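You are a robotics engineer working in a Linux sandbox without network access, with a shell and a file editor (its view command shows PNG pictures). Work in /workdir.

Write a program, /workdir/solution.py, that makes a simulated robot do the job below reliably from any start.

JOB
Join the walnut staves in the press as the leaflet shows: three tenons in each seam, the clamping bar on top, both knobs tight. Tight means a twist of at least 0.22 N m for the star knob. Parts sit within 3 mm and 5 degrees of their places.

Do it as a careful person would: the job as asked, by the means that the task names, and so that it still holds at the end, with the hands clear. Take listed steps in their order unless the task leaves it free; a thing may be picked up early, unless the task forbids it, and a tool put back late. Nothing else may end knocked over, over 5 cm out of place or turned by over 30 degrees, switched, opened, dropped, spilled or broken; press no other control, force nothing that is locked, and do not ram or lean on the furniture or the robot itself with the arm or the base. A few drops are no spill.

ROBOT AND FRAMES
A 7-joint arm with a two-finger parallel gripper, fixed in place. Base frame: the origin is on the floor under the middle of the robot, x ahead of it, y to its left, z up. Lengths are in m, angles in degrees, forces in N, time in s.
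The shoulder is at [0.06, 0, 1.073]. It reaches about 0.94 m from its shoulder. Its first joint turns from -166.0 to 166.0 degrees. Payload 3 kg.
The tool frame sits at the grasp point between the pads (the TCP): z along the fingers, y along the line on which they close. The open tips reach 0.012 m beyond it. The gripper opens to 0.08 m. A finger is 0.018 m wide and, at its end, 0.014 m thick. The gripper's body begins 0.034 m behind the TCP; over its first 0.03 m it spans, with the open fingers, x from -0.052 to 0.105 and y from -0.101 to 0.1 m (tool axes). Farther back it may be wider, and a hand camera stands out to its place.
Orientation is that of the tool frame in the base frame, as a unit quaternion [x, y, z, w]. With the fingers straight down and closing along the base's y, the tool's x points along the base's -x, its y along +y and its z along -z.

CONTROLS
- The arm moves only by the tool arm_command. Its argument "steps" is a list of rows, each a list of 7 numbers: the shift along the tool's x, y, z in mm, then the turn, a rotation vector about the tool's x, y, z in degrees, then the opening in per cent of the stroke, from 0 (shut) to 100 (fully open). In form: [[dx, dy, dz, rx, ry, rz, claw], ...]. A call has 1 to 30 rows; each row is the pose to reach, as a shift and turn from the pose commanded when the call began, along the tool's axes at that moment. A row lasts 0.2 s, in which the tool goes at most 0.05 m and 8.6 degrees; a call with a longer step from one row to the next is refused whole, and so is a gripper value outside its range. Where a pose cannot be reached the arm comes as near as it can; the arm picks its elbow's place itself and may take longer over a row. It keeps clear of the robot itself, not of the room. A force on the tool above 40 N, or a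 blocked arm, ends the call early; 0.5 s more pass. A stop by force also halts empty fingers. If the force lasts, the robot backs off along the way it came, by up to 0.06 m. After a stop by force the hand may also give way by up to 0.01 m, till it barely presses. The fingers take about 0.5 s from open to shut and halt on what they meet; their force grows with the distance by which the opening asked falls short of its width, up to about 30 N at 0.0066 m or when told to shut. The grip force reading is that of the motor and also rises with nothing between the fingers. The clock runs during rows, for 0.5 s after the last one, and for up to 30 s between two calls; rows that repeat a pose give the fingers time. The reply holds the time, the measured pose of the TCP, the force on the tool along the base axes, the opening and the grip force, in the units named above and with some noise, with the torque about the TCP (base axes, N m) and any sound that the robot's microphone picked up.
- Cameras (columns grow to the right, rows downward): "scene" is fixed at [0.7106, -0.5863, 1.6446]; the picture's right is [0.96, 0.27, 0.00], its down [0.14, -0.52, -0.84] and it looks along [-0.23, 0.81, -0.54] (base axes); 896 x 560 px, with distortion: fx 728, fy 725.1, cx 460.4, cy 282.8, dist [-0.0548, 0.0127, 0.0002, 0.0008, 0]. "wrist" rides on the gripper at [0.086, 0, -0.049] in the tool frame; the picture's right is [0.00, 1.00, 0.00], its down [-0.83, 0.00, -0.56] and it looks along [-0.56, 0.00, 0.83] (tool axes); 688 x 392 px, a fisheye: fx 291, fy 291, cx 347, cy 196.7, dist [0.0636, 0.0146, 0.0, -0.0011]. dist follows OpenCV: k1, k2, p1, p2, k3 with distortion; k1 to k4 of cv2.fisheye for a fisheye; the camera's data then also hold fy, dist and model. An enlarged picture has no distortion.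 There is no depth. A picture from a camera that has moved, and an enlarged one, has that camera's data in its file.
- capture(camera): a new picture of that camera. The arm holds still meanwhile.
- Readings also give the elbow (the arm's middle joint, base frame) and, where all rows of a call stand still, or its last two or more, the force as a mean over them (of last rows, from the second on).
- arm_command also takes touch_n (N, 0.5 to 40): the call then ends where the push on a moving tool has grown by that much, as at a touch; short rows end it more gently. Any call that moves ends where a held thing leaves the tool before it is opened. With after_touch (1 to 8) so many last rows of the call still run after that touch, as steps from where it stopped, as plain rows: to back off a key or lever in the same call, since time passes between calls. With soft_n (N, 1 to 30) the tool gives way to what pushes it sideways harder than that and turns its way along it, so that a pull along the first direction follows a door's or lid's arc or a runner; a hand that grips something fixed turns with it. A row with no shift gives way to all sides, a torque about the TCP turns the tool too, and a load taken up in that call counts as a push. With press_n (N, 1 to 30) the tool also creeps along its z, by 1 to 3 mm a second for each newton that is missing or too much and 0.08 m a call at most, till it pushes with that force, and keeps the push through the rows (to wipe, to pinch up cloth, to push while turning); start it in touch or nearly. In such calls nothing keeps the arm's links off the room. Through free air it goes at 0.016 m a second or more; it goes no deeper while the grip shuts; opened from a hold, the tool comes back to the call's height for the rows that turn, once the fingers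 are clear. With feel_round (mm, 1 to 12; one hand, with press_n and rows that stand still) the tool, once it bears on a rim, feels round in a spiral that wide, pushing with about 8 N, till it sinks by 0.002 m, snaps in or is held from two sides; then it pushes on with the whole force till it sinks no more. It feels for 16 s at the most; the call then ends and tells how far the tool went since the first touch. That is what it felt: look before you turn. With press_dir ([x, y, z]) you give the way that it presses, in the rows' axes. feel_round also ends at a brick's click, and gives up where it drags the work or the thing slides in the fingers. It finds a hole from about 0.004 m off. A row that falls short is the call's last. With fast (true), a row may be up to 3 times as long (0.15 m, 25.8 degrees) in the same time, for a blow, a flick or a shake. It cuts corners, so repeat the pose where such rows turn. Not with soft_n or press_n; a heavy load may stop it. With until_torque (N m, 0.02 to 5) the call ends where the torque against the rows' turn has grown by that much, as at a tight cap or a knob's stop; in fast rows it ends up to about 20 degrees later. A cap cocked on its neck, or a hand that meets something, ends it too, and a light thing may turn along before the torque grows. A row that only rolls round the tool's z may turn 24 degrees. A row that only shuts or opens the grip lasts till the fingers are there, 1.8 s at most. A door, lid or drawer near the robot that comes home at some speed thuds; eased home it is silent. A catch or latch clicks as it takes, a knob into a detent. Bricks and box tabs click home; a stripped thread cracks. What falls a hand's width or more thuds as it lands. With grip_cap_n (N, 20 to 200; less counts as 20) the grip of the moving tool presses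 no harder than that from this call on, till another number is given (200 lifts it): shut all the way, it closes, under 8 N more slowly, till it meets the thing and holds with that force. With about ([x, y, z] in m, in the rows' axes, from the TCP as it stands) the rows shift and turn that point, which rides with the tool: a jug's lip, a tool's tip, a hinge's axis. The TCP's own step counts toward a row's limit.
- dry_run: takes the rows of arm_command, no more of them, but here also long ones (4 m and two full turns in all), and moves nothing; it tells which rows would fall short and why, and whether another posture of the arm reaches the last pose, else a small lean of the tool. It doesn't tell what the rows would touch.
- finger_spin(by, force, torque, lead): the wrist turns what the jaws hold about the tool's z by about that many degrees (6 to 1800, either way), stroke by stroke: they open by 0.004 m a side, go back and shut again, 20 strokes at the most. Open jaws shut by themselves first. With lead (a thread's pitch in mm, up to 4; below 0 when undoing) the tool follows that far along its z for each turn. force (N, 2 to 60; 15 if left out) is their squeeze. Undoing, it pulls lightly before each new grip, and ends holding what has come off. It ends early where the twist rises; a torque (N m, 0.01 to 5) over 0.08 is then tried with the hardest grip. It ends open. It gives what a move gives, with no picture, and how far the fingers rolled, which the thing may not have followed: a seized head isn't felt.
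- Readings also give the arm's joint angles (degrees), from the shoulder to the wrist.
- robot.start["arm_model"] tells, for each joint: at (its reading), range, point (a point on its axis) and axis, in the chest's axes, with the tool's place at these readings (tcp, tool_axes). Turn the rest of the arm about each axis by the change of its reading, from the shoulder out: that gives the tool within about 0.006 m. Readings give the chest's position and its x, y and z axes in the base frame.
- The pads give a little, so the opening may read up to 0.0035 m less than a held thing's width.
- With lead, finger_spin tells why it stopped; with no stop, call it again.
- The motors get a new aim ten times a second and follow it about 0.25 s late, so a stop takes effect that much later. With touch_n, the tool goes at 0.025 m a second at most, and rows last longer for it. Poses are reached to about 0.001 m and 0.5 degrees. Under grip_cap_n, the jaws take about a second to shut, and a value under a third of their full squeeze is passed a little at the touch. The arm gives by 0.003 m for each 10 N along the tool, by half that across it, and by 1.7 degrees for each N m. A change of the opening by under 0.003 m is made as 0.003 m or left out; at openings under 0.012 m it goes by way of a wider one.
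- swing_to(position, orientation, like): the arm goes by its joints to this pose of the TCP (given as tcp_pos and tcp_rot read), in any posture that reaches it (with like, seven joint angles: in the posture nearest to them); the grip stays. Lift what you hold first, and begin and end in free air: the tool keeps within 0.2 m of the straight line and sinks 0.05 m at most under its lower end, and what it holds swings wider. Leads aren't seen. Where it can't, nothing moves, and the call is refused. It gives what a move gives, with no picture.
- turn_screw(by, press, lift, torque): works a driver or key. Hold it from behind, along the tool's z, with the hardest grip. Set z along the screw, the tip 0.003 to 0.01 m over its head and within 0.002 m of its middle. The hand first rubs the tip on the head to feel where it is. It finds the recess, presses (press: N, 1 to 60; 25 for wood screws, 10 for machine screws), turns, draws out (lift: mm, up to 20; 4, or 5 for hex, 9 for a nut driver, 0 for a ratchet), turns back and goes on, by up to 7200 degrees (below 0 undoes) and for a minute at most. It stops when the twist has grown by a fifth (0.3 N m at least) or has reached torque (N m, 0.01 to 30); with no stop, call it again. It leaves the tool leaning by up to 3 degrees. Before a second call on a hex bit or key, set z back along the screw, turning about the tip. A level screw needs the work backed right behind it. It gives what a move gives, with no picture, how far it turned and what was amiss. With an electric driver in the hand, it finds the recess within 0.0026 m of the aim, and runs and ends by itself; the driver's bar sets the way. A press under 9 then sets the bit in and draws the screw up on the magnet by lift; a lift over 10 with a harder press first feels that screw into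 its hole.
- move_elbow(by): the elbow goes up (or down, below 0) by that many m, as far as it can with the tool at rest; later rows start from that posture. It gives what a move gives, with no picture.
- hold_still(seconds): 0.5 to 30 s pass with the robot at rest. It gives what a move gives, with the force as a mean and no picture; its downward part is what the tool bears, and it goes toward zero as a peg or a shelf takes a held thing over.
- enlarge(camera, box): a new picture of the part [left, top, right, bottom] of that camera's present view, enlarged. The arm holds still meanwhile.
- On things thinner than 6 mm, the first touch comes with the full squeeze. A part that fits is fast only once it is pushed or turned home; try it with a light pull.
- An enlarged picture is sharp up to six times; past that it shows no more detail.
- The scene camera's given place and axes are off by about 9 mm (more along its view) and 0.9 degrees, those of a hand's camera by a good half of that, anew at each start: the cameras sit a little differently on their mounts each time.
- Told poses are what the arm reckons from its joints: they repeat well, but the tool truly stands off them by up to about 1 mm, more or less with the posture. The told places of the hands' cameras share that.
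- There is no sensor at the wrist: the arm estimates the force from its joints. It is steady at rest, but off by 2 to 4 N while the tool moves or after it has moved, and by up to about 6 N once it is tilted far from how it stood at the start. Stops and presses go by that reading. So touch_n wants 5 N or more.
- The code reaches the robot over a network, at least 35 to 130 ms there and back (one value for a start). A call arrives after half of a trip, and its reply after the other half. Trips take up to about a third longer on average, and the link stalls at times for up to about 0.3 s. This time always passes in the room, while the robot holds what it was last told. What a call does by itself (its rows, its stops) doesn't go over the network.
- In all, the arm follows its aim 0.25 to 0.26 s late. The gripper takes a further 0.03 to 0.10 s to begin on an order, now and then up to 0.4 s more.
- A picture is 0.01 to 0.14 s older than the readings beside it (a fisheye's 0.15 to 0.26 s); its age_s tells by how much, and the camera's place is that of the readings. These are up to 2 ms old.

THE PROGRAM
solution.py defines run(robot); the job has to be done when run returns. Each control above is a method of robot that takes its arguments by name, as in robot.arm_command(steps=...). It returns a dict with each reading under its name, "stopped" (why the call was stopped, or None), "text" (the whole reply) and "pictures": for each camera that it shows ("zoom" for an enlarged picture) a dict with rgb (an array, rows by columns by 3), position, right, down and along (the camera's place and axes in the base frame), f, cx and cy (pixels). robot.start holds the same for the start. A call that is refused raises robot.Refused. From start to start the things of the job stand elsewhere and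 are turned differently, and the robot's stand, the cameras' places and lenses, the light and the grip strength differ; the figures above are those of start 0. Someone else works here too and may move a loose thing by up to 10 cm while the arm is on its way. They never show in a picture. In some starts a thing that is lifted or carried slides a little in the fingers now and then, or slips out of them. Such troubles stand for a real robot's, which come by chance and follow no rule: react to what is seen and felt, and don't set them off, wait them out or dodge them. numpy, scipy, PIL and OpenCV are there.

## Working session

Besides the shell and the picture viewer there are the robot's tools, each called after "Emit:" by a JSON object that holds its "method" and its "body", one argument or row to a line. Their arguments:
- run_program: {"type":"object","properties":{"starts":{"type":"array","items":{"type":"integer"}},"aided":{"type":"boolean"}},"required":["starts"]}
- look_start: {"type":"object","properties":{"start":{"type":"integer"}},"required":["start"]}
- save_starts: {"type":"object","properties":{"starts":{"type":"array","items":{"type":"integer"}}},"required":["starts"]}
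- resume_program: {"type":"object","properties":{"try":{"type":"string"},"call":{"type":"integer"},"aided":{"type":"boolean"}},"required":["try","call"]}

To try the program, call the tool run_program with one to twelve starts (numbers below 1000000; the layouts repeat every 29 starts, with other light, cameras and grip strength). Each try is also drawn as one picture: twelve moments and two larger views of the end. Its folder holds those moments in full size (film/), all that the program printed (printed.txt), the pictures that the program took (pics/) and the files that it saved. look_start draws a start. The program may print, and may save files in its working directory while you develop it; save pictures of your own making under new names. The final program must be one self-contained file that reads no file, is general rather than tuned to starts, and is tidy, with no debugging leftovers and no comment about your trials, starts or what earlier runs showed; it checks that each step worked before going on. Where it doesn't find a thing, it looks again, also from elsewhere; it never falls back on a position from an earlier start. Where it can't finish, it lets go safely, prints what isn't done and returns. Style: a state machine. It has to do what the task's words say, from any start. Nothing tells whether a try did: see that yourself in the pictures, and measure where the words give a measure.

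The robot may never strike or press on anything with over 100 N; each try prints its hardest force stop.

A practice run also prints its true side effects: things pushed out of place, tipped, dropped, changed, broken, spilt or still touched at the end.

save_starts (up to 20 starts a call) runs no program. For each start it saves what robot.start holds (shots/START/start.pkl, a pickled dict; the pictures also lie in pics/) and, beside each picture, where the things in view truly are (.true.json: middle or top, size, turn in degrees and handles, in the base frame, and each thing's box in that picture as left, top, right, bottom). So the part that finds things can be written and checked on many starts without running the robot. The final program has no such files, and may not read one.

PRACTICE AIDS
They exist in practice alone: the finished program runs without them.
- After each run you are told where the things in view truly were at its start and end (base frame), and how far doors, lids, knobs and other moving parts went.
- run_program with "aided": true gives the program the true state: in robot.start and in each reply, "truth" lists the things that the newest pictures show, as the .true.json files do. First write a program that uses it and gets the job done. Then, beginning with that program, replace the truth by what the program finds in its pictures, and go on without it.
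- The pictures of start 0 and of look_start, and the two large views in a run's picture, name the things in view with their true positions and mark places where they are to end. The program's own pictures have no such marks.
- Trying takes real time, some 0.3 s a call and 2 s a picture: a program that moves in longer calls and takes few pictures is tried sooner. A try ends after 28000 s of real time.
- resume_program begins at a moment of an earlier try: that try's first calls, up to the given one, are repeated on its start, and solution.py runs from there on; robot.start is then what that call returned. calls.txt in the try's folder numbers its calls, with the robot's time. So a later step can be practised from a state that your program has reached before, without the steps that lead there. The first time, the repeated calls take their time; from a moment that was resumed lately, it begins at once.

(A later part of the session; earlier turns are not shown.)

```bash
cd /workdir; ls; wc -l src/*.py; cat build.sh
```

```text
build.sh
dev
pics
runs
shots
solution.py
src
start0
view
    18 src/00_head.py
    69 src/10_geometry.py
    97 src/20_shapes.py
   132 src/25_parts.py
   284 src/30_vision.py
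   222 src/40_arm.py
    71 src/45_room.py
    49 src/50_eyes.py
    81 src/55_find.py
   228 src/60_bench.py
   261 src/70_plan.py
   255 src/75_look.py
   310 src/80_job.py
  2077 total
#!/bin/bash
cd /workdir && python3 - <<'P'
import glob,re
t='\n\n\n'.join(open(f).read().strip('\n') for f in sorted(glob.glob('src/*.py')))+'\n'
open('dev/sol.py','w').write(t)
P
```

```bash
cd /workdir; cat src/00_head.py src/10_geometry.py src/20_shapes.py src/25_parts.py
```

```text
"""Joins four walnut staves in the press, with three tenons in each seam, the bar and two knobs.

Every part is found by fitting its edges to enlarged pictures of the wrist camera, whose mount is
calibrated on the press. A state machine fetches, carries, seats and checks one part after the other.
Lengths are in metres and angles in degrees; a pose is a 4 x 4 matrix.
"""
import collections
import functools
import itertools
import math

import cv2
import numpy as np
from scipy.spatial.transform import Rotation

MM = 0.001


# ---------------------------------------------------------------- poses

UP = np.array([0.0, 0.0, 1.0])


def unit(v):
    v = np.asarray(v, float)
    return v / np.maximum(np.linalg.norm(v, axis=-1, keepdims=True), 1e-12)


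def wrap(degrees, period=360.0):
    return (degrees + period / 2) % period - period / 2


def shift(x=0.0, y=0.0, z=0.0):
    pose = np.eye(4)
    pose[:3, 3] = x, y, z
    return pose


def turn(x=0.0, y=0.0, z=0.0):
    """The pose turned by a rotation vector in degrees."""
    pose = np.eye(4)
    pose[:3, :3] = Rotation.from_rotvec([x, y, z], degrees=True).as_matrix()
    return pose


def inverse(pose):
    back = np.eye(4)
    back[:3, :3] = pose[:3, :3].T
    back[:3, 3] = -pose[:3, :3].T @ pose[:3, 3]
    return back


def apply(pose, points):
    return np.asarray(points, float) @ pose[:3, :3].T + pose[:3, 3]


def twist_of(pose):
    """Shift (m) and rotation vector (degrees) of a pose, as six numbers."""
    return np.r_[pose[:3, 3], Rotation.from_matrix(pose[:3, :3]).as_rotvec(degrees=True)]


def from_twist(twist):
    return shift(*twist[:3]) @ turn(*twist[3:])


def yaw_of(pose):
    return math.degrees(math.atan2(pose[1, 0], pose[0, 0]))


def lean_of(pose):
    """The angle between a pose's z axis and straight up."""
    return math.degrees(math.acos(np.clip(pose[2, 2], -1, 1)))


def upright(x, y, z, yaw):
    return shift(x, y, z) @ turn(z=yaw)


def raised(pose, height):
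    return shift(z=height) @ pose


def at_height(pose, z):
    return raised(pose, z - pose[2, 3])


FINGERS_DOWN = turn(x=180)
# ---------------------------------------------------------------- the parts' shapes


class Shape:
    """Edge samples of a part, in its own frame, and boxes that stand for its bulk."""

    def __init__(self):
        self.point, self.tangent, self.face_a, self.face_b = (np.zeros((0, 3)) for _ in range(4))
        self.round, self.weight, self.tag = np.zeros(0), np.zeros(0), np.zeros(0, "U12")
        self.solids = np.zeros((0, 2, 3))

    @property
    def radius(self):
        return float(np.linalg.norm(self.point, axis=1).max())

    def bulk(self):
        """Boxes that enclose the part."""
        return np.array([[self.point.min(axis=0), self.point.max(axis=0)]])

    def add(self, point, tangent, face_a, face_b, weight=1.0, tag="", round_by=0.0):
        fields = dict(point=point, tangent=tangent, face_a=face_a, face_b=face_b, weight=weight, tag=tag, round=round_by)
        for name, value in fields.items():
            old = getattr(self, name)
            setattr(self, name, np.concatenate([old, np.broadcast_to(value, (len(point), *old.shape[1:]))]))

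    def line(self, start, end, face_a, face_b, spacing, **how):
        """An edge between two faces, given by their normals."""
        start, end = np.array(start, float), np.array(end, float)
        count = max(2, int(np.linalg.norm(end - start) / spacing + 0.37))
        share = (np.arange(count) + 1.0) / (count + 1)
        self.add(start + share[:, None] * (end - start), unit(end - start), face_a, face_b, **how)

    def loop(self, outline, z, face, wall=None, **how):
        """A closed curve of (x, y) points at a height, between a face (None: an upright one) and a chamfer.

        wall is 1 for a chamfer that faces up, -1 for one that faces down, and None at a hole's rim.
        """
        points = np.column_stack([outline, np.full(len(outline), z)])
        tangent = unit(np.roll(points, -1, axis=0) - np.roll(points, 1, axis=0))
        outward = np.cross(tangent, UP)
        self.add(points, tangent, outward if face is None else face, face if wall is None else unit(outward + wall * UP), **how)

    def column(self, x, y, low, high, radius, spacing, outward=(0, 0, 0), **how):
        """The two outlines of an upright cylinder, or of the half of it that faces outward."""
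        for side in (1, -1):
            self.line((x, y, low), (x, y, high), outward, outward, spacing, round_by=side * radius, **how)

    def solid(self, low, high, inset=0.3 * MM):
        box = np.array([np.minimum(low, high) + inset, np.maximum(low, high) - inset])
        self.solids = np.concatenate([self.solids, box[None]])

    def box(self, low, high, spacing, foot=1.0, bevel=0.0, **how):
        """A box's twelve edges; foot weighs the four lowest ones."""
        corners, axes = np.array([low, high], float), np.eye(3)
        weight = how.pop("weight", 1.0)
        for a, b, c in ((0, 1, 2), (1, 2, 0), (2, 0, 1)):
            for i, j in itertools.product((0, 1), repeat=2):
                ends = corners.copy()
                ends[:, b], ends[:, c] = corners[i, b], corners[j, c]
                face_a, face_b = axes[b] * (2 * i - 1), axes[c] * (2 * j - 1)
                lowest = face_a[2] + face_b[2] < 0
                if foot or not lowest:
                    self.line(*(ends - bevel * (face_a + face_b)), face_a, face_b, spacing,
                              weight=weight * (foot if lowest else 1), **how)
        self.solid(low, high, 0.3 * MM + bevel)

    def beam(self, length, width, height, **how):
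        """A long box below the origin. Only its ends tell where it lies along its length, so they count for more."""
        self.box((-length / 2, -width / 2, -height), (length / 2, width / 2, 0), 4 * MM, foot=0.5, **how)
        ends = np.abs(self.tangent[:, 0]) < 0.5
        self.tag[ends] = "end"
        self.weight[ends] *= 3

    def facing(self, eye):
        """The samples that face an eye, and where they are."""
        sight = unit(eye - self.point)
        sideways = unit(np.cross(self.tangent, sight)) * np.sign(self.round)[:, None]
        sharp = np.maximum(np.sum(self.face_a * sight, axis=1), np.sum(self.face_b * sight, axis=1)) > 0.08
        index = np.flatnonzero(np.where(self.round == 0, sharp, np.sum(sideways * self.face_a, axis=1) >= 0))
        return index, (self.point + sideways * np.abs(self.round)[:, None])[index]


def circle(radius, count, x=0.0, y=0.0):
    angle = np.arange(count) * 2 * np.pi / count
    return np.column_stack([x + radius * np.cos(angle), y + radius * np.sin(angle)])


def stadium(length, width, count, x=0.0, y=0.0):
    """An oblong with round ends, along x; count points to each end and side."""
    half, radius = (length - width) / 2, width / 2
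    angle = (np.arange(count) + 0.5) * np.pi / count - np.pi / 2
    end = np.column_stack([half + radius * np.cos(angle), radius * np.sin(angle)])
    side = np.column_stack([half - 2 * half * (np.arange(count) + 0.5) / count, np.full(count, radius)])
    return np.vstack([end, side, -end, -side]) + [x, y]


# ---------------------------------------------------------------- the kit's measures

TABLE = 0.740
STAVE_LENGTH, STAVE_THICKNESS, STAVE_HEIGHT = 300 * MM, 24 * MM, 56 * MM
MORTISE_PITCH, MORTISE_LENGTH, MORTISE_WIDTH = 100 * MM, 23.2 * MM, 8.2 * MM
TENON_WIDTH, TENON_THICKNESS, TENON_LENGTH, TENON_CHAMFER = 21.8 * MM, 8 * MM, 40 * MM, 1.3 * MM
TENON_OUT = 19.2 * MM
RACK_LENGTH, RACK_WIDTH, RACK_HEIGHT = 127.6 * MM, 139.6 * MM, 24 * MM
RACK_PITCH_X, RACK_PITCH_Y, RACK_TENON_TOP = 41.75 * MM, 47.7 * MM, 28 * MM
BAR_LENGTH, BAR_WIDTH, BAR_HEIGHT, BAR_HOLE = 390 * MM, 32.1 * MM, 22 * MM, 5 * MM
PRESS_LENGTH, PRESS_WIDTH, PRESS_HEIGHT = 409.4 * MM, 100 * MM, 18 * MM
CHEEK_FROM, CHEEK_TO, CHEEK_INNER, CHEEK_OUTER, CHEEK_HEIGHT = 70 * MM, 120 * MM, 12.3 * MM, 34.35 * MM, 20.2 * MM
STOP_INNER, STOP_OUTER, STOP_SIDE, STOP_HEIGHT = 150.6 * MM, 163.6 * MM, 20 * MM, 12.1 * MM
SCREW_X, SCREW_Y, SCREW_HEAD = 187.9 * MM, 34.9 * MM, 4.05 * MM
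ROD_PLACE, ROD_RADIUS, ROD_HEIGHT, ROD_TIP = 174 * MM, 3.95 * MM, 260.5 * MM, 2.95 * MM
KNOB_MEAN, KNOB_LOBE, KNOB_CHAMFER = 18.4 * MM, 2.33 * MM, 1.3 * MM
KNOB_HEIGHT, KNOB_STAR, KNOB_HOLE = 23 * MM, 13.1 * MM, 4.25 * MM
LEAFLET_WIDTH, LEAFLET_HEIGHT, LEAFLET_GRID, LEAFLET_RISE = 420 * MM, 299 * MM, 271 * MM, 60.0


def stave_shape(mortised=True):
    """The frame of every part lies in the middle of its top face, with x along it."""
    shape = Shape()
    shape.beam(STAVE_LENGTH, STAVE_THICKNESS, STAVE_HEIGHT)
    for place in (-MORTISE_PITCH, 0, MORTISE_PITCH) if mortised else ():
        shape.loop(stadium(MORTISE_LENGTH, MORTISE_WIDTH, 7, place), 0, UP, tag="mortise")
    return shape


def bar_shape():
    shape = Shape()
    shape.beam(BAR_LENGTH, BAR_WIDTH, BAR_HEIGHT, bevel=0.2 * MM)
    for place in (-ROD_PLACE, ROD_PLACE):
        shape.loop(circle(BAR_HOLE, 20, place), 0, UP, tag="end")
    return shape


def tenon_shape():
    shape = Shape()
    radius, half, cut = TENON_THICKNESS / 2, (TENON_WIDTH - TENON_THICKNESS) / 2, TENON_CHAMFER
    for z, way in ((0, 1), (-TENON_LENGTH, -1)):
        shape.loop(stadium(TENON_WIDTH - 2 * cut, TENON_THICKNESS - 2 * cut, 9), z, way * UP, wall=way, tag="end")
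        shape.loop(stadium(TENON_WIDTH, TENON_THICKNESS, 9), z - way * cut, None, wall=way, tag="end")
    for side in (1, -1):
        shape.column(side * half, 0, -TENON_LENGTH + cut, -cut, radius, 1.5 * MM, outward=(side, 0, 0))
    shape.solid((-half - 0.7 * radius, -0.7 * radius, -TENON_LENGTH), (half + 0.7 * radius, 0.7 * radius, 0), cut / 2)
    shape.solid((-half, -radius, cut - TENON_LENGTH), (half, radius, -cut))
    return shape


def rack_shape():
    shape = Shape()
    x, y = RACK_LENGTH / 2, RACK_WIDTH / 2
    shape.box((-x, -y, -RACK_HEIGHT), (x, y, 0), 3 * MM, foot=0.5, bevel=0.2 * MM)
    return shape


RACK_SLOTS = [shift(i * RACK_PITCH_X, j * RACK_PITCH_Y, RACK_TENON_TOP) for i in (-1, 0, 1) for j in (-1, 0, 1)]


def press_shape():
    """The press's frame lies in the middle of its bed, where the first stave stands."""
    shape = Shape()
    x, y = PRESS_LENGTH / 2, PRESS_WIDTH / 2
    shape.box((-x, -y, 0.8 * MM - PRESS_HEIGHT), (x, y, 0), 4 * MM, foot=0.5, bevel=0.2 * MM)
    for end in (1, -1):
        blocks = [((STOP_INNER, -STOP_SIDE, 0), (STOP_OUTER, STOP_SIDE, STOP_HEIGHT))]
        for side in (1, -1):
            blocks.append(((CHEEK_FROM, side * CHEEK_INNER, 0), (CHEEK_TO, side * CHEEK_OUTER, CHEEK_HEIGHT)))
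            shape.loop(circle(SCREW_HEAD, 12, end * SCREW_X, side * SCREW_Y), 0.3 * MM, UP)
        for block in np.array(blocks) * [end, 1, 1]:
            shape.box(block.min(axis=0), block.max(axis=0), 4 * MM, weight=0.5, tag="block")
        rod, top = end * ROD_PLACE, ROD_HEIGHT - ROD_RADIUS + ROD_TIP
        shape.column(rod, 0, 15 * MM, top - 40 * MM, ROD_RADIUS, 8 * MM, weight=0.5, tag="rod")
        shape.column(rod, 0, top - 40 * MM, top, ROD_RADIUS, 2 * MM, tag="rod")
        shape.loop(circle(ROD_TIP, 20, rod), ROD_HEIGHT, UP, tag="tip")
        shape.solid((rod - 2.8 * MM, -2.8 * MM, 0), (rod + 2.8 * MM, 2.8 * MM, top))
    is_rod = shape.solids[:, 1, 2] > ROD_HEIGHT / 2
    shape.bulk = shape.solids + np.where(is_rod, 1.5 * MM, 0.3 * MM)[:, None, None] * [[-1], [1]]
    return shape


def leaflet_shape():
    """The leaning board with its printed grid. Its frame lies in the middle of its foot, with y up the page."""
    shape = Shape()
    x, y, rim = LEAFLET_WIDTH / 2, LEAFLET_HEIGHT, 7 * MM
    for across in (-x, x):
        shape.line((across, 0, 0), (across, y, 0), UP, UP, 5 * MM)
    for up in (0, y):
        shape.line((-x, up, 0), (x, up, 0), UP, UP, 5 * MM)
    for across in np.linspace(rim - x, x - rim, 5)[1:-1]:
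        shape.line((across, rim, 0), (across, LEAFLET_GRID, 0), UP, UP, 8 * MM, weight=0.6)
    for up in np.linspace(rim, LEAFLET_GRID, 4)[1:]:
        shape.line((rim - x, up, 0), (x - rim, up, 0), UP, UP, 8 * MM, weight=0.6)
    shape.solid((-x, 0, -4 * MM), (x, y, -1 * MM))
    shape.bulk = np.array([[(-x - 3 * MM, 0, -0.12), (x + 3 * MM, y, 3 * MM)]])
    return shape


def knob_shape():
    """A lobe points along x."""
    shape = Shape()
    angle = (np.arange(72) + 0.5) * 2 * np.pi / 72
    radius = KNOB_MEAN + KNOB_LOBE * np.cos(6 * angle)
    ray = np.column_stack([np.cos(angle), np.sin(angle)])
    for z, way in ((0, 1), (-KNOB_STAR, -1)):
        shape.loop(ray * (radius - KNOB_CHAMFER)[:, None], z, way * UP, wall=way, weight=0.6)
        shape.loop(ray * radius[:, None], z - way * KNOB_CHAMFER, None, wall=way, weight=0.6)
    shape.loop(circle(KNOB_HOLE, 24), 0, UP, weight=2.0, tag="hole")
    for x, y in ((14 * MM, 6 * MM), (11 * MM, 14 * MM)):
        shape.solid((-x, -y, -KNOB_STAR), (x, y, 0))
    shape.solid((-7 * MM, -7 * MM, -KNOB_HEIGHT), (7 * MM, 7 * MM, -KNOB_STAR))
    shape.bulk = np.array([[(*shape.point.min(axis=0)[:2], -KNOB_HEIGHT), shape.point.max(axis=0)]])
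    return shape


def hand_blocks(opening):
    """Boxes in the tool frame around the hand's body and its fingers."""
    gap = opening / 2
    boxes = [((-0.022, -0.103, -0.105), (0.022, 0.103, -0.034))]
    for side in (1, -1):
        for inner, outer, front, back in ((-0.0006, 0.015, 0.012, -0.011), (0.005, 0.023, -0.009, -0.022),
                                          (0.012, 0.029, -0.020, -0.034)):
            y = sorted([side * (gap + inner), side * (gap + outer)])
            boxes.append(((-0.010, y[0], back), (0.010, y[1], front)))
    return np.array(boxes)


HAND_EXTRAS = np.array([((0.066, -0.018, -0.080), (0.112, 0.018, -0.034)),      # the camera
                        ((0.020, -0.010, -0.110), (0.080, 0.010, -0.060)),      # its stalk
                        ((-0.052, -0.018, -0.100), (-0.020, 0.018, -0.045)),    # the box opposite
                        ((-0.030, -0.116, -0.150), (0.030, 0.116, -0.065))])    # cable and buttons
```

```bash
cd /workdir; cat src/30_vision.py
```

```text
# ---------------------------------------------------------------- pictures and edge fitting

PIXEL_MIDDLE = 0.5
CONTRAST_AXES = np.array([[0.33, 0.34, 0.33], [2.0, -2.0, 0.0], [0.6, 0.6, -1.2]], np.float32)
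EDGE_CONTRAST = 0.035
SAMPLE_SHARE = 0.2


class Lens:
    """A camera's projection, as told in a picture's data."""

    def __init__(self, picture):
        self.focal = np.array([picture["f"], picture.get("fy", picture["f"])], float)
        self.centre = np.array([picture["cx"], picture["cy"]], float)
        self.model = picture.get("model")
        self.dist = picture.get("dist")
        self.size = np.array(picture["rgb"].shape[1::-1], float)

    def project(self, points):
        """Pixels of points in the camera's frame; what is behind the camera lands far outside."""
        depth = points[..., 2:]
        flat = points[..., :2] / np.maximum(depth, 1e-4)
        radius = np.maximum(np.linalg.norm(flat, axis=-1, keepdims=True), 1e-9)
        if self.model == "fisheye":
            angle = np.arctan(radius)
            flat = flat / radius * angle * np.polyval([*self.dist[3::-1], 1], angle ** 2)
        elif self.model == "radial":
            flat = flat * np.polyval([self.dist[1], self.dist[0], 1], np.minimum(radius, 1.2) ** 2)
        return np.where(depth > 0.005, flat * self.focal + self.centre - PIXEL_MIDDLE, -1e4)

    def inside(self, pixels, margin=0.0):
        return np.all((pixels >= margin) & (pixels <= self.size - 1 - margin), axis=-1)


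class Mount:
    """How a camera truly sits, relative to its told place. The wrist camera's told place is in_tool."""

    def __init__(self, spread, in_tool=None):
        self.error = np.eye(4)
        self.spread = np.array(spread, float)
        self.in_tool = in_tool


def told_pose(picture):
    pose = shift(*picture["position"])
    pose[:3, :3] = Rotation.from_matrix(np.column_stack([picture[k] for k in ("right", "down", "along")])).as_matrix()
    return pose


class View:
    """A picture, with the pose of its camera, and the hand and the arm (as balls) that hide part of it."""

    def __init__(self, picture, mount, tool, opening, balls):
        self.rgb = picture["rgb"]
        self.lens = Lens(picture)
        self.mount, self.opening, self.balls = mount, opening, balls
        self.on_wrist = mount.in_tool is not None
        self.told, self.tool = told_pose(picture), tool.copy()
        if self.on_wrist:
            self.tool[:3, :3] = self.told[:3, :3] @ mount.in_tool[:3, :3].T
            self.told = self.tool @ mount.in_tool
        self.slack = np.eye(4)
        self.blurred = {}

    @property
    def pose(self):
        return self.told @ self.slack @ self.mount.error

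    def pixels(self, points):
        return self.lens.project(apply(inverse(self.pose), points))

    def tool_in_camera(self):
        return inverse(self.mount.in_tool @ self.mount.error) if self.on_wrist else inverse(self.pose) @ self.tool

    def in_camera(self, body):
        """The body's pose in the camera's frame."""
        return (self.tool_in_camera() if body.held else inverse(self.pose)) @ body.pose

    def sees(self, points, bodies=()):
        """Which points of the base frame are in the picture and not hidden."""
        points = apply(inverse(self.pose), points)
        seen = self.lens.inside(self.lens.project(points), 2)
        seen[seen] = ~self.hidden(points[seen], bodies)
        return seen

    def contrast_image(self, blur):
        """Brightness and two colour differences, all as logarithms, so that light and cast matter little."""
        if blur not in self.blurred:
            smooth = cv2.GaussianBlur(self.rgb.astype(np.float32), (0, 0), blur)
            self.blurred[blur] = cv2.transform(np.log(smooth + 40), CONTRAST_AXES)
        return self.blurred[blur]

    def hidden(self, points, bodies):
        """Which points, given in the camera's frame, lie behind one of the bodies or the robot."""
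        blocks = [(self.in_camera(body), body.shape.solids) for body in bodies]
        blocks.append((self.tool_in_camera(), hand_blocks(self.opening)))
        if self.on_wrist:
            return behind_blocks(np.zeros(3), points, blocks)
        centres, radii = apply(inverse(self.pose), self.balls[:, :3]), self.balls[:, 3]
        along = np.clip(unit(points) @ centres.T, 0, np.linalg.norm(points, axis=1)[:, None])
        behind_arm = np.any(np.linalg.norm(along[..., None] * unit(points)[:, None] - centres, axis=2) < radii, axis=1)
        return behind_arm | behind_blocks(np.zeros(3), points, [*blocks, (self.tool_in_camera(), HAND_EXTRAS)])


def behind_blocks(eye, points, blocks):
    """Which points an eye cannot see for the blocks: pairs of a pose and boxes in its frame."""
    hidden = np.zeros(len(points), bool)
    for pose, solids in blocks:
        back = inverse(pose)
        hidden |= segments_hit(apply(back, eye), apply(back, points), solids)
    return hidden


def segments_hit(origin, ends, solids):
    """Which of the lines from the origin to the ends pass through one of the boxes (low, high)."""
    way = ends - origin
    rate = 1 / np.where(np.abs(way) < 1e-9, 1e-9, way).T
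    enter, leave = 0.0, 1.0
    for axis in range(3):
        first, second = (np.outer(solids[:, side, axis] - origin[axis], rate[axis]) for side in (0, 1))
        enter, leave = np.maximum(enter, np.minimum(first, second)), np.minimum(leave, np.maximum(first, second))
    return np.any(enter < leave, axis=0)


def sample(image, pixels):
    """Bilinear samples of an image at an array of pixels with two leading axes."""
    return cv2.remap(image, np.clip(pixels, -1e4, 1e4).astype(np.float32), None, cv2.INTER_LINEAR,
                     borderMode=cv2.BORDER_REPLICATE)


class Body:
    """A shape at a pose: in the base frame or, while it is held, in the tool frame."""

    def __init__(self, shape, pose, held=False):
        self.shape, self.pose, self.held = shape, pose, held


class EdgeScan:
    """The contrast across every visible edge sample of a body in one undistorted view."""

    STEPS = 16

    def __init__(self, view, body, others, reach):
        self.view, self.body = view, body
        pose = view.in_camera(body)
        self.index, local = body.shape.facing(inverse(pose)[:3, 3])
        points = apply(pose, local)
        pixels = view.lens.project(points)
        ahead = view.lens.project(points + 1e-4 * body.shape.tangent[self.index] @ pose[:3, :3].T) - pixels
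        scale = view.lens.focal[0] / np.maximum(points[:, 2], 0.005)
        keep = view.lens.inside(pixels, 4) & (np.linalg.norm(ahead, axis=1) > 0.2e-4 * scale)
        keep[keep] = ~view.hidden(points[keep], [body, *others])
        self.index, self.count = self.index[keep], int(keep.sum())
        if not self.count:
            return
        local, points, pixels, along, self.scale = local[keep], points[keep], pixels[keep], unit(ahead[keep]), scale[keep]
        across = along[:, ::-1] * [1, -1]
        self.weight = body.shape.weight[self.index]
        self.step = np.clip(reach * self.scale / self.STEPS, 0.5, 6.0)
        self.measure(pixels, along, across)
        slope = np.column_stack([across, -np.sum(across * points[:, :2], axis=1) / points[:, 2]]) * self.scale[:, None]
        in_body = slope @ pose[:3, :3]
        self.by_body = np.hstack([in_body, np.radians(np.cross(local, in_body))])
        self.by_camera = -np.hstack([slope, np.radians(np.cross(points, slope))])

    def measure(self, pixels, along, across):
        step = float(np.median(self.step))
        image = self.view.contrast_image(0.7 if step < 1 else 1.2 if step < 2.2 else 2.4)
        offsets = np.arange(-self.STEPS - 2, self.STEPS + 3) * self.step[:, None]
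        line = pixels[:, None] + offsets[..., None] * across[:, None]
        stride = max(1.2, step) * along[:, None]
        profile = sum(sample(image, line + k * stride) for k in (-1, 0, 1)) / 3
        change = np.linalg.norm(profile[:, 2:] - profile[:, :-2], axis=2)
        if step < 1:
            change *= (1 / step) ** 0.5
        self.change = change
        middle = change[:, 1:-1]
        self.peak = (middle >= change[:, :-2]) & (middle > change[:, 2:])
        self.strength = middle ** 2 / (middle ** 2 + EDGE_CONTRAST ** 2)

    def response(self, moves):
        """How well the edges match after each of the given twists of the body."""
        ridge = cv2.GaussianBlur(np.where(self.peak, self.strength, 0).astype(np.float32), (5, 1), 1.0)
        column = np.rint(self.by_body @ moves.T / self.step[:, None]).astype(int) + self.STEPS
        found = np.take_along_axis(ridge, np.clip(column, 0, 2 * self.STEPS), axis=1)
        return self.weight @ np.where((column >= 0) & (column <= 2 * self.STEPS), found, 0)

    def nearest(self, expected, width):
        """The offset (pixels) and strength of the likeliest edge near the expected offsets."""
        offsets = np.arange(-self.STEPS, self.STEPS + 1) * self.step[:, None]
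        merit = self.peak * self.strength * np.exp(-0.5 * ((offsets - expected[:, None]) / width[:, None]) ** 2)
        rows, best = np.arange(self.count), np.argmax(merit, axis=1)
        before, here, after = (self.change[rows, best + k] for k in (0, 1, 2))
        fine = np.clip(0.5 * (before - after) / np.minimum(before - 2 * here + after, -1e-9), -0.5, 0.5)
        return offsets[rows, best] + fine * self.step, self.strength[rows, best] * (merit[rows, best] > 1e-6)

    def noise(self):
        return np.hypot(np.maximum(0.6, 0.5 * self.step), 0.08 * MM * self.scale)

    def matched(self, tolerance):
        """Which samples have a clear edge within the tolerance (or a pixel)."""
        width = np.maximum(1.0, tolerance * self.scale)
        offset, strength = self.nearest(np.zeros(self.count), width)
        return (np.abs(offset) < width) & (strength > 0.3)


def scan_all(bodies, views, others, reach):
    scans = [EdgeScan(view, body, [b for b in (*bodies, *others) if b is not body], reach)
             for view in views for body in bodies]
    return [scan for scan in scans if scan.count]


def search(body, views, spread, others=()):
    """Moves the body to where its edges match best within about twice the spread (a twist)."""
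    spread = np.array(spread, float)
    reach = 2.2 * (spread[:3].max() + math.radians(spread[3:].max()) * body.shape.radius)
    scans = scan_all([body], views, others, reach)
    if not scans:
        return
    dice = np.random.default_rng(0)
    seeds = np.zeros((1, 6))
    for size, count in ((1.0, 2400), (0.3, 900), (0.1, 600), (0.04, 300)):
        moves = np.vstack([seeds, seeds[dice.integers(len(seeds), size=count)] + dice.normal(size=(count, 6)) * spread * size])
        merit = sum(scan.response(moves) for scan in scans)
        merit = merit * (1 - 0.01 * np.sum((moves / np.maximum(spread, 1e-9)) ** 2, axis=1))
        seeds = moves[np.argsort(-merit)[:max(1, int(30 * size))]]
    body.pose = body.pose @ from_twist(seeds[0])


def refine(priors, views, others=(), reaches=(2 * MM, 1 * MM, 0.6 * MM), mount=None, slack=None):
    """Least-squares fit of bodies to the edges in the views.

    priors maps each body to (expected pose, spread). With a mount, that is fitted too; with a slack
    (a spread), so is each view's own error.
    """
    bodies = list(priors)
    unknowns = [(body, "pose", *priors[body]) for body in bodies]
    if mount:
        unknowns.append((mount, "error", np.eye(4), mount.spread))
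    if slack is not None:
        unknowns += [(view, "slack", np.eye(4), slack) for view in views]
    place = {id(owner): slice(6 * k, 6 * k + 6) for k, (owner, *_) in enumerate(unknowns)}
    stiffness = np.concatenate([np.array(spread, float) for *_, spread in unknowns]) ** -2.0
    for reach in reaches:
        scans = scan_all(bodies, views, others, reach)
        slopes = []
        for scan in scans:
            slope = np.zeros((scan.count, len(stiffness)))
            slope[:, place[id(scan.body)]] = scan.by_body
            for owner in (scan.view.mount, None if scan.body.held and scan.view.on_wrist else scan.view):
                if id(owner) in place:
                    slope[:, place[id(owner)]] = scan.by_camera
            slopes.append(slope)
        off = np.concatenate([twist_of(inverse(expected) @ getattr(owner, name)) for owner, name, expected, _ in unknowns])
        move = np.zeros(len(stiffness))
        for share in (0.5, 0.35, 0.25, 0.15, 0.1):
            normal, pull = np.diag(stiffness), -stiffness * off
            for scan, slope in zip(scans, slopes):
                noise = scan.noise()
                width = np.maximum(share * reach * scan.scale, 1.5 * noise)
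                offset, strength = scan.nearest(slope @ move, width)
                weight = SAMPLE_SHARE * scan.weight * strength / noise ** 2 / (1 + ((offset - slope @ move) / width) ** 2) ** 2
                normal = normal + slope.T @ (weight[:, None] * slope)
                pull = pull + slope.T @ (weight * offset)
            move = np.linalg.solve(normal, pull)
        for owner, name, *_ in unknowns:
            setattr(owner, name, getattr(owner, name) @ from_twist(move[place[id(owner)]]))


def agreement(body, views, others=(), tag=None, tolerance=0.35 * MM):
    """The share of the body's visible edge samples (of one tag, if given) that the views confirm, and their number."""
    good = total = count = 0
    for scan in scan_all([body], views, others, 1.5 * MM):
        weight = scan.weight * (True if tag is None else body.shape.tag[scan.index] == tag)
        good, total, count = good + weight @ scan.matched(tolerance), total + weight.sum(), count + np.count_nonzero(weight)
    return good / max(total, 1e-9), count


def lock_on(view, body, spread):
    """Gives the view the slack with which the body appears where the picture shows it."""
    seen = Body(body.shape, body.pose.copy())
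    search(seen, [view], spread)
    refine({seen: (seen.pose.copy(), [10 * MM] * 3 + [0.7, 0.7, 2.0])}, [view], reaches=(3 * MM, 1.5 * MM))
    view.slack = inverse(view.told) @ body.pose @ inverse(seen.pose) @ view.pose @ inverse(view.mount.error)
```

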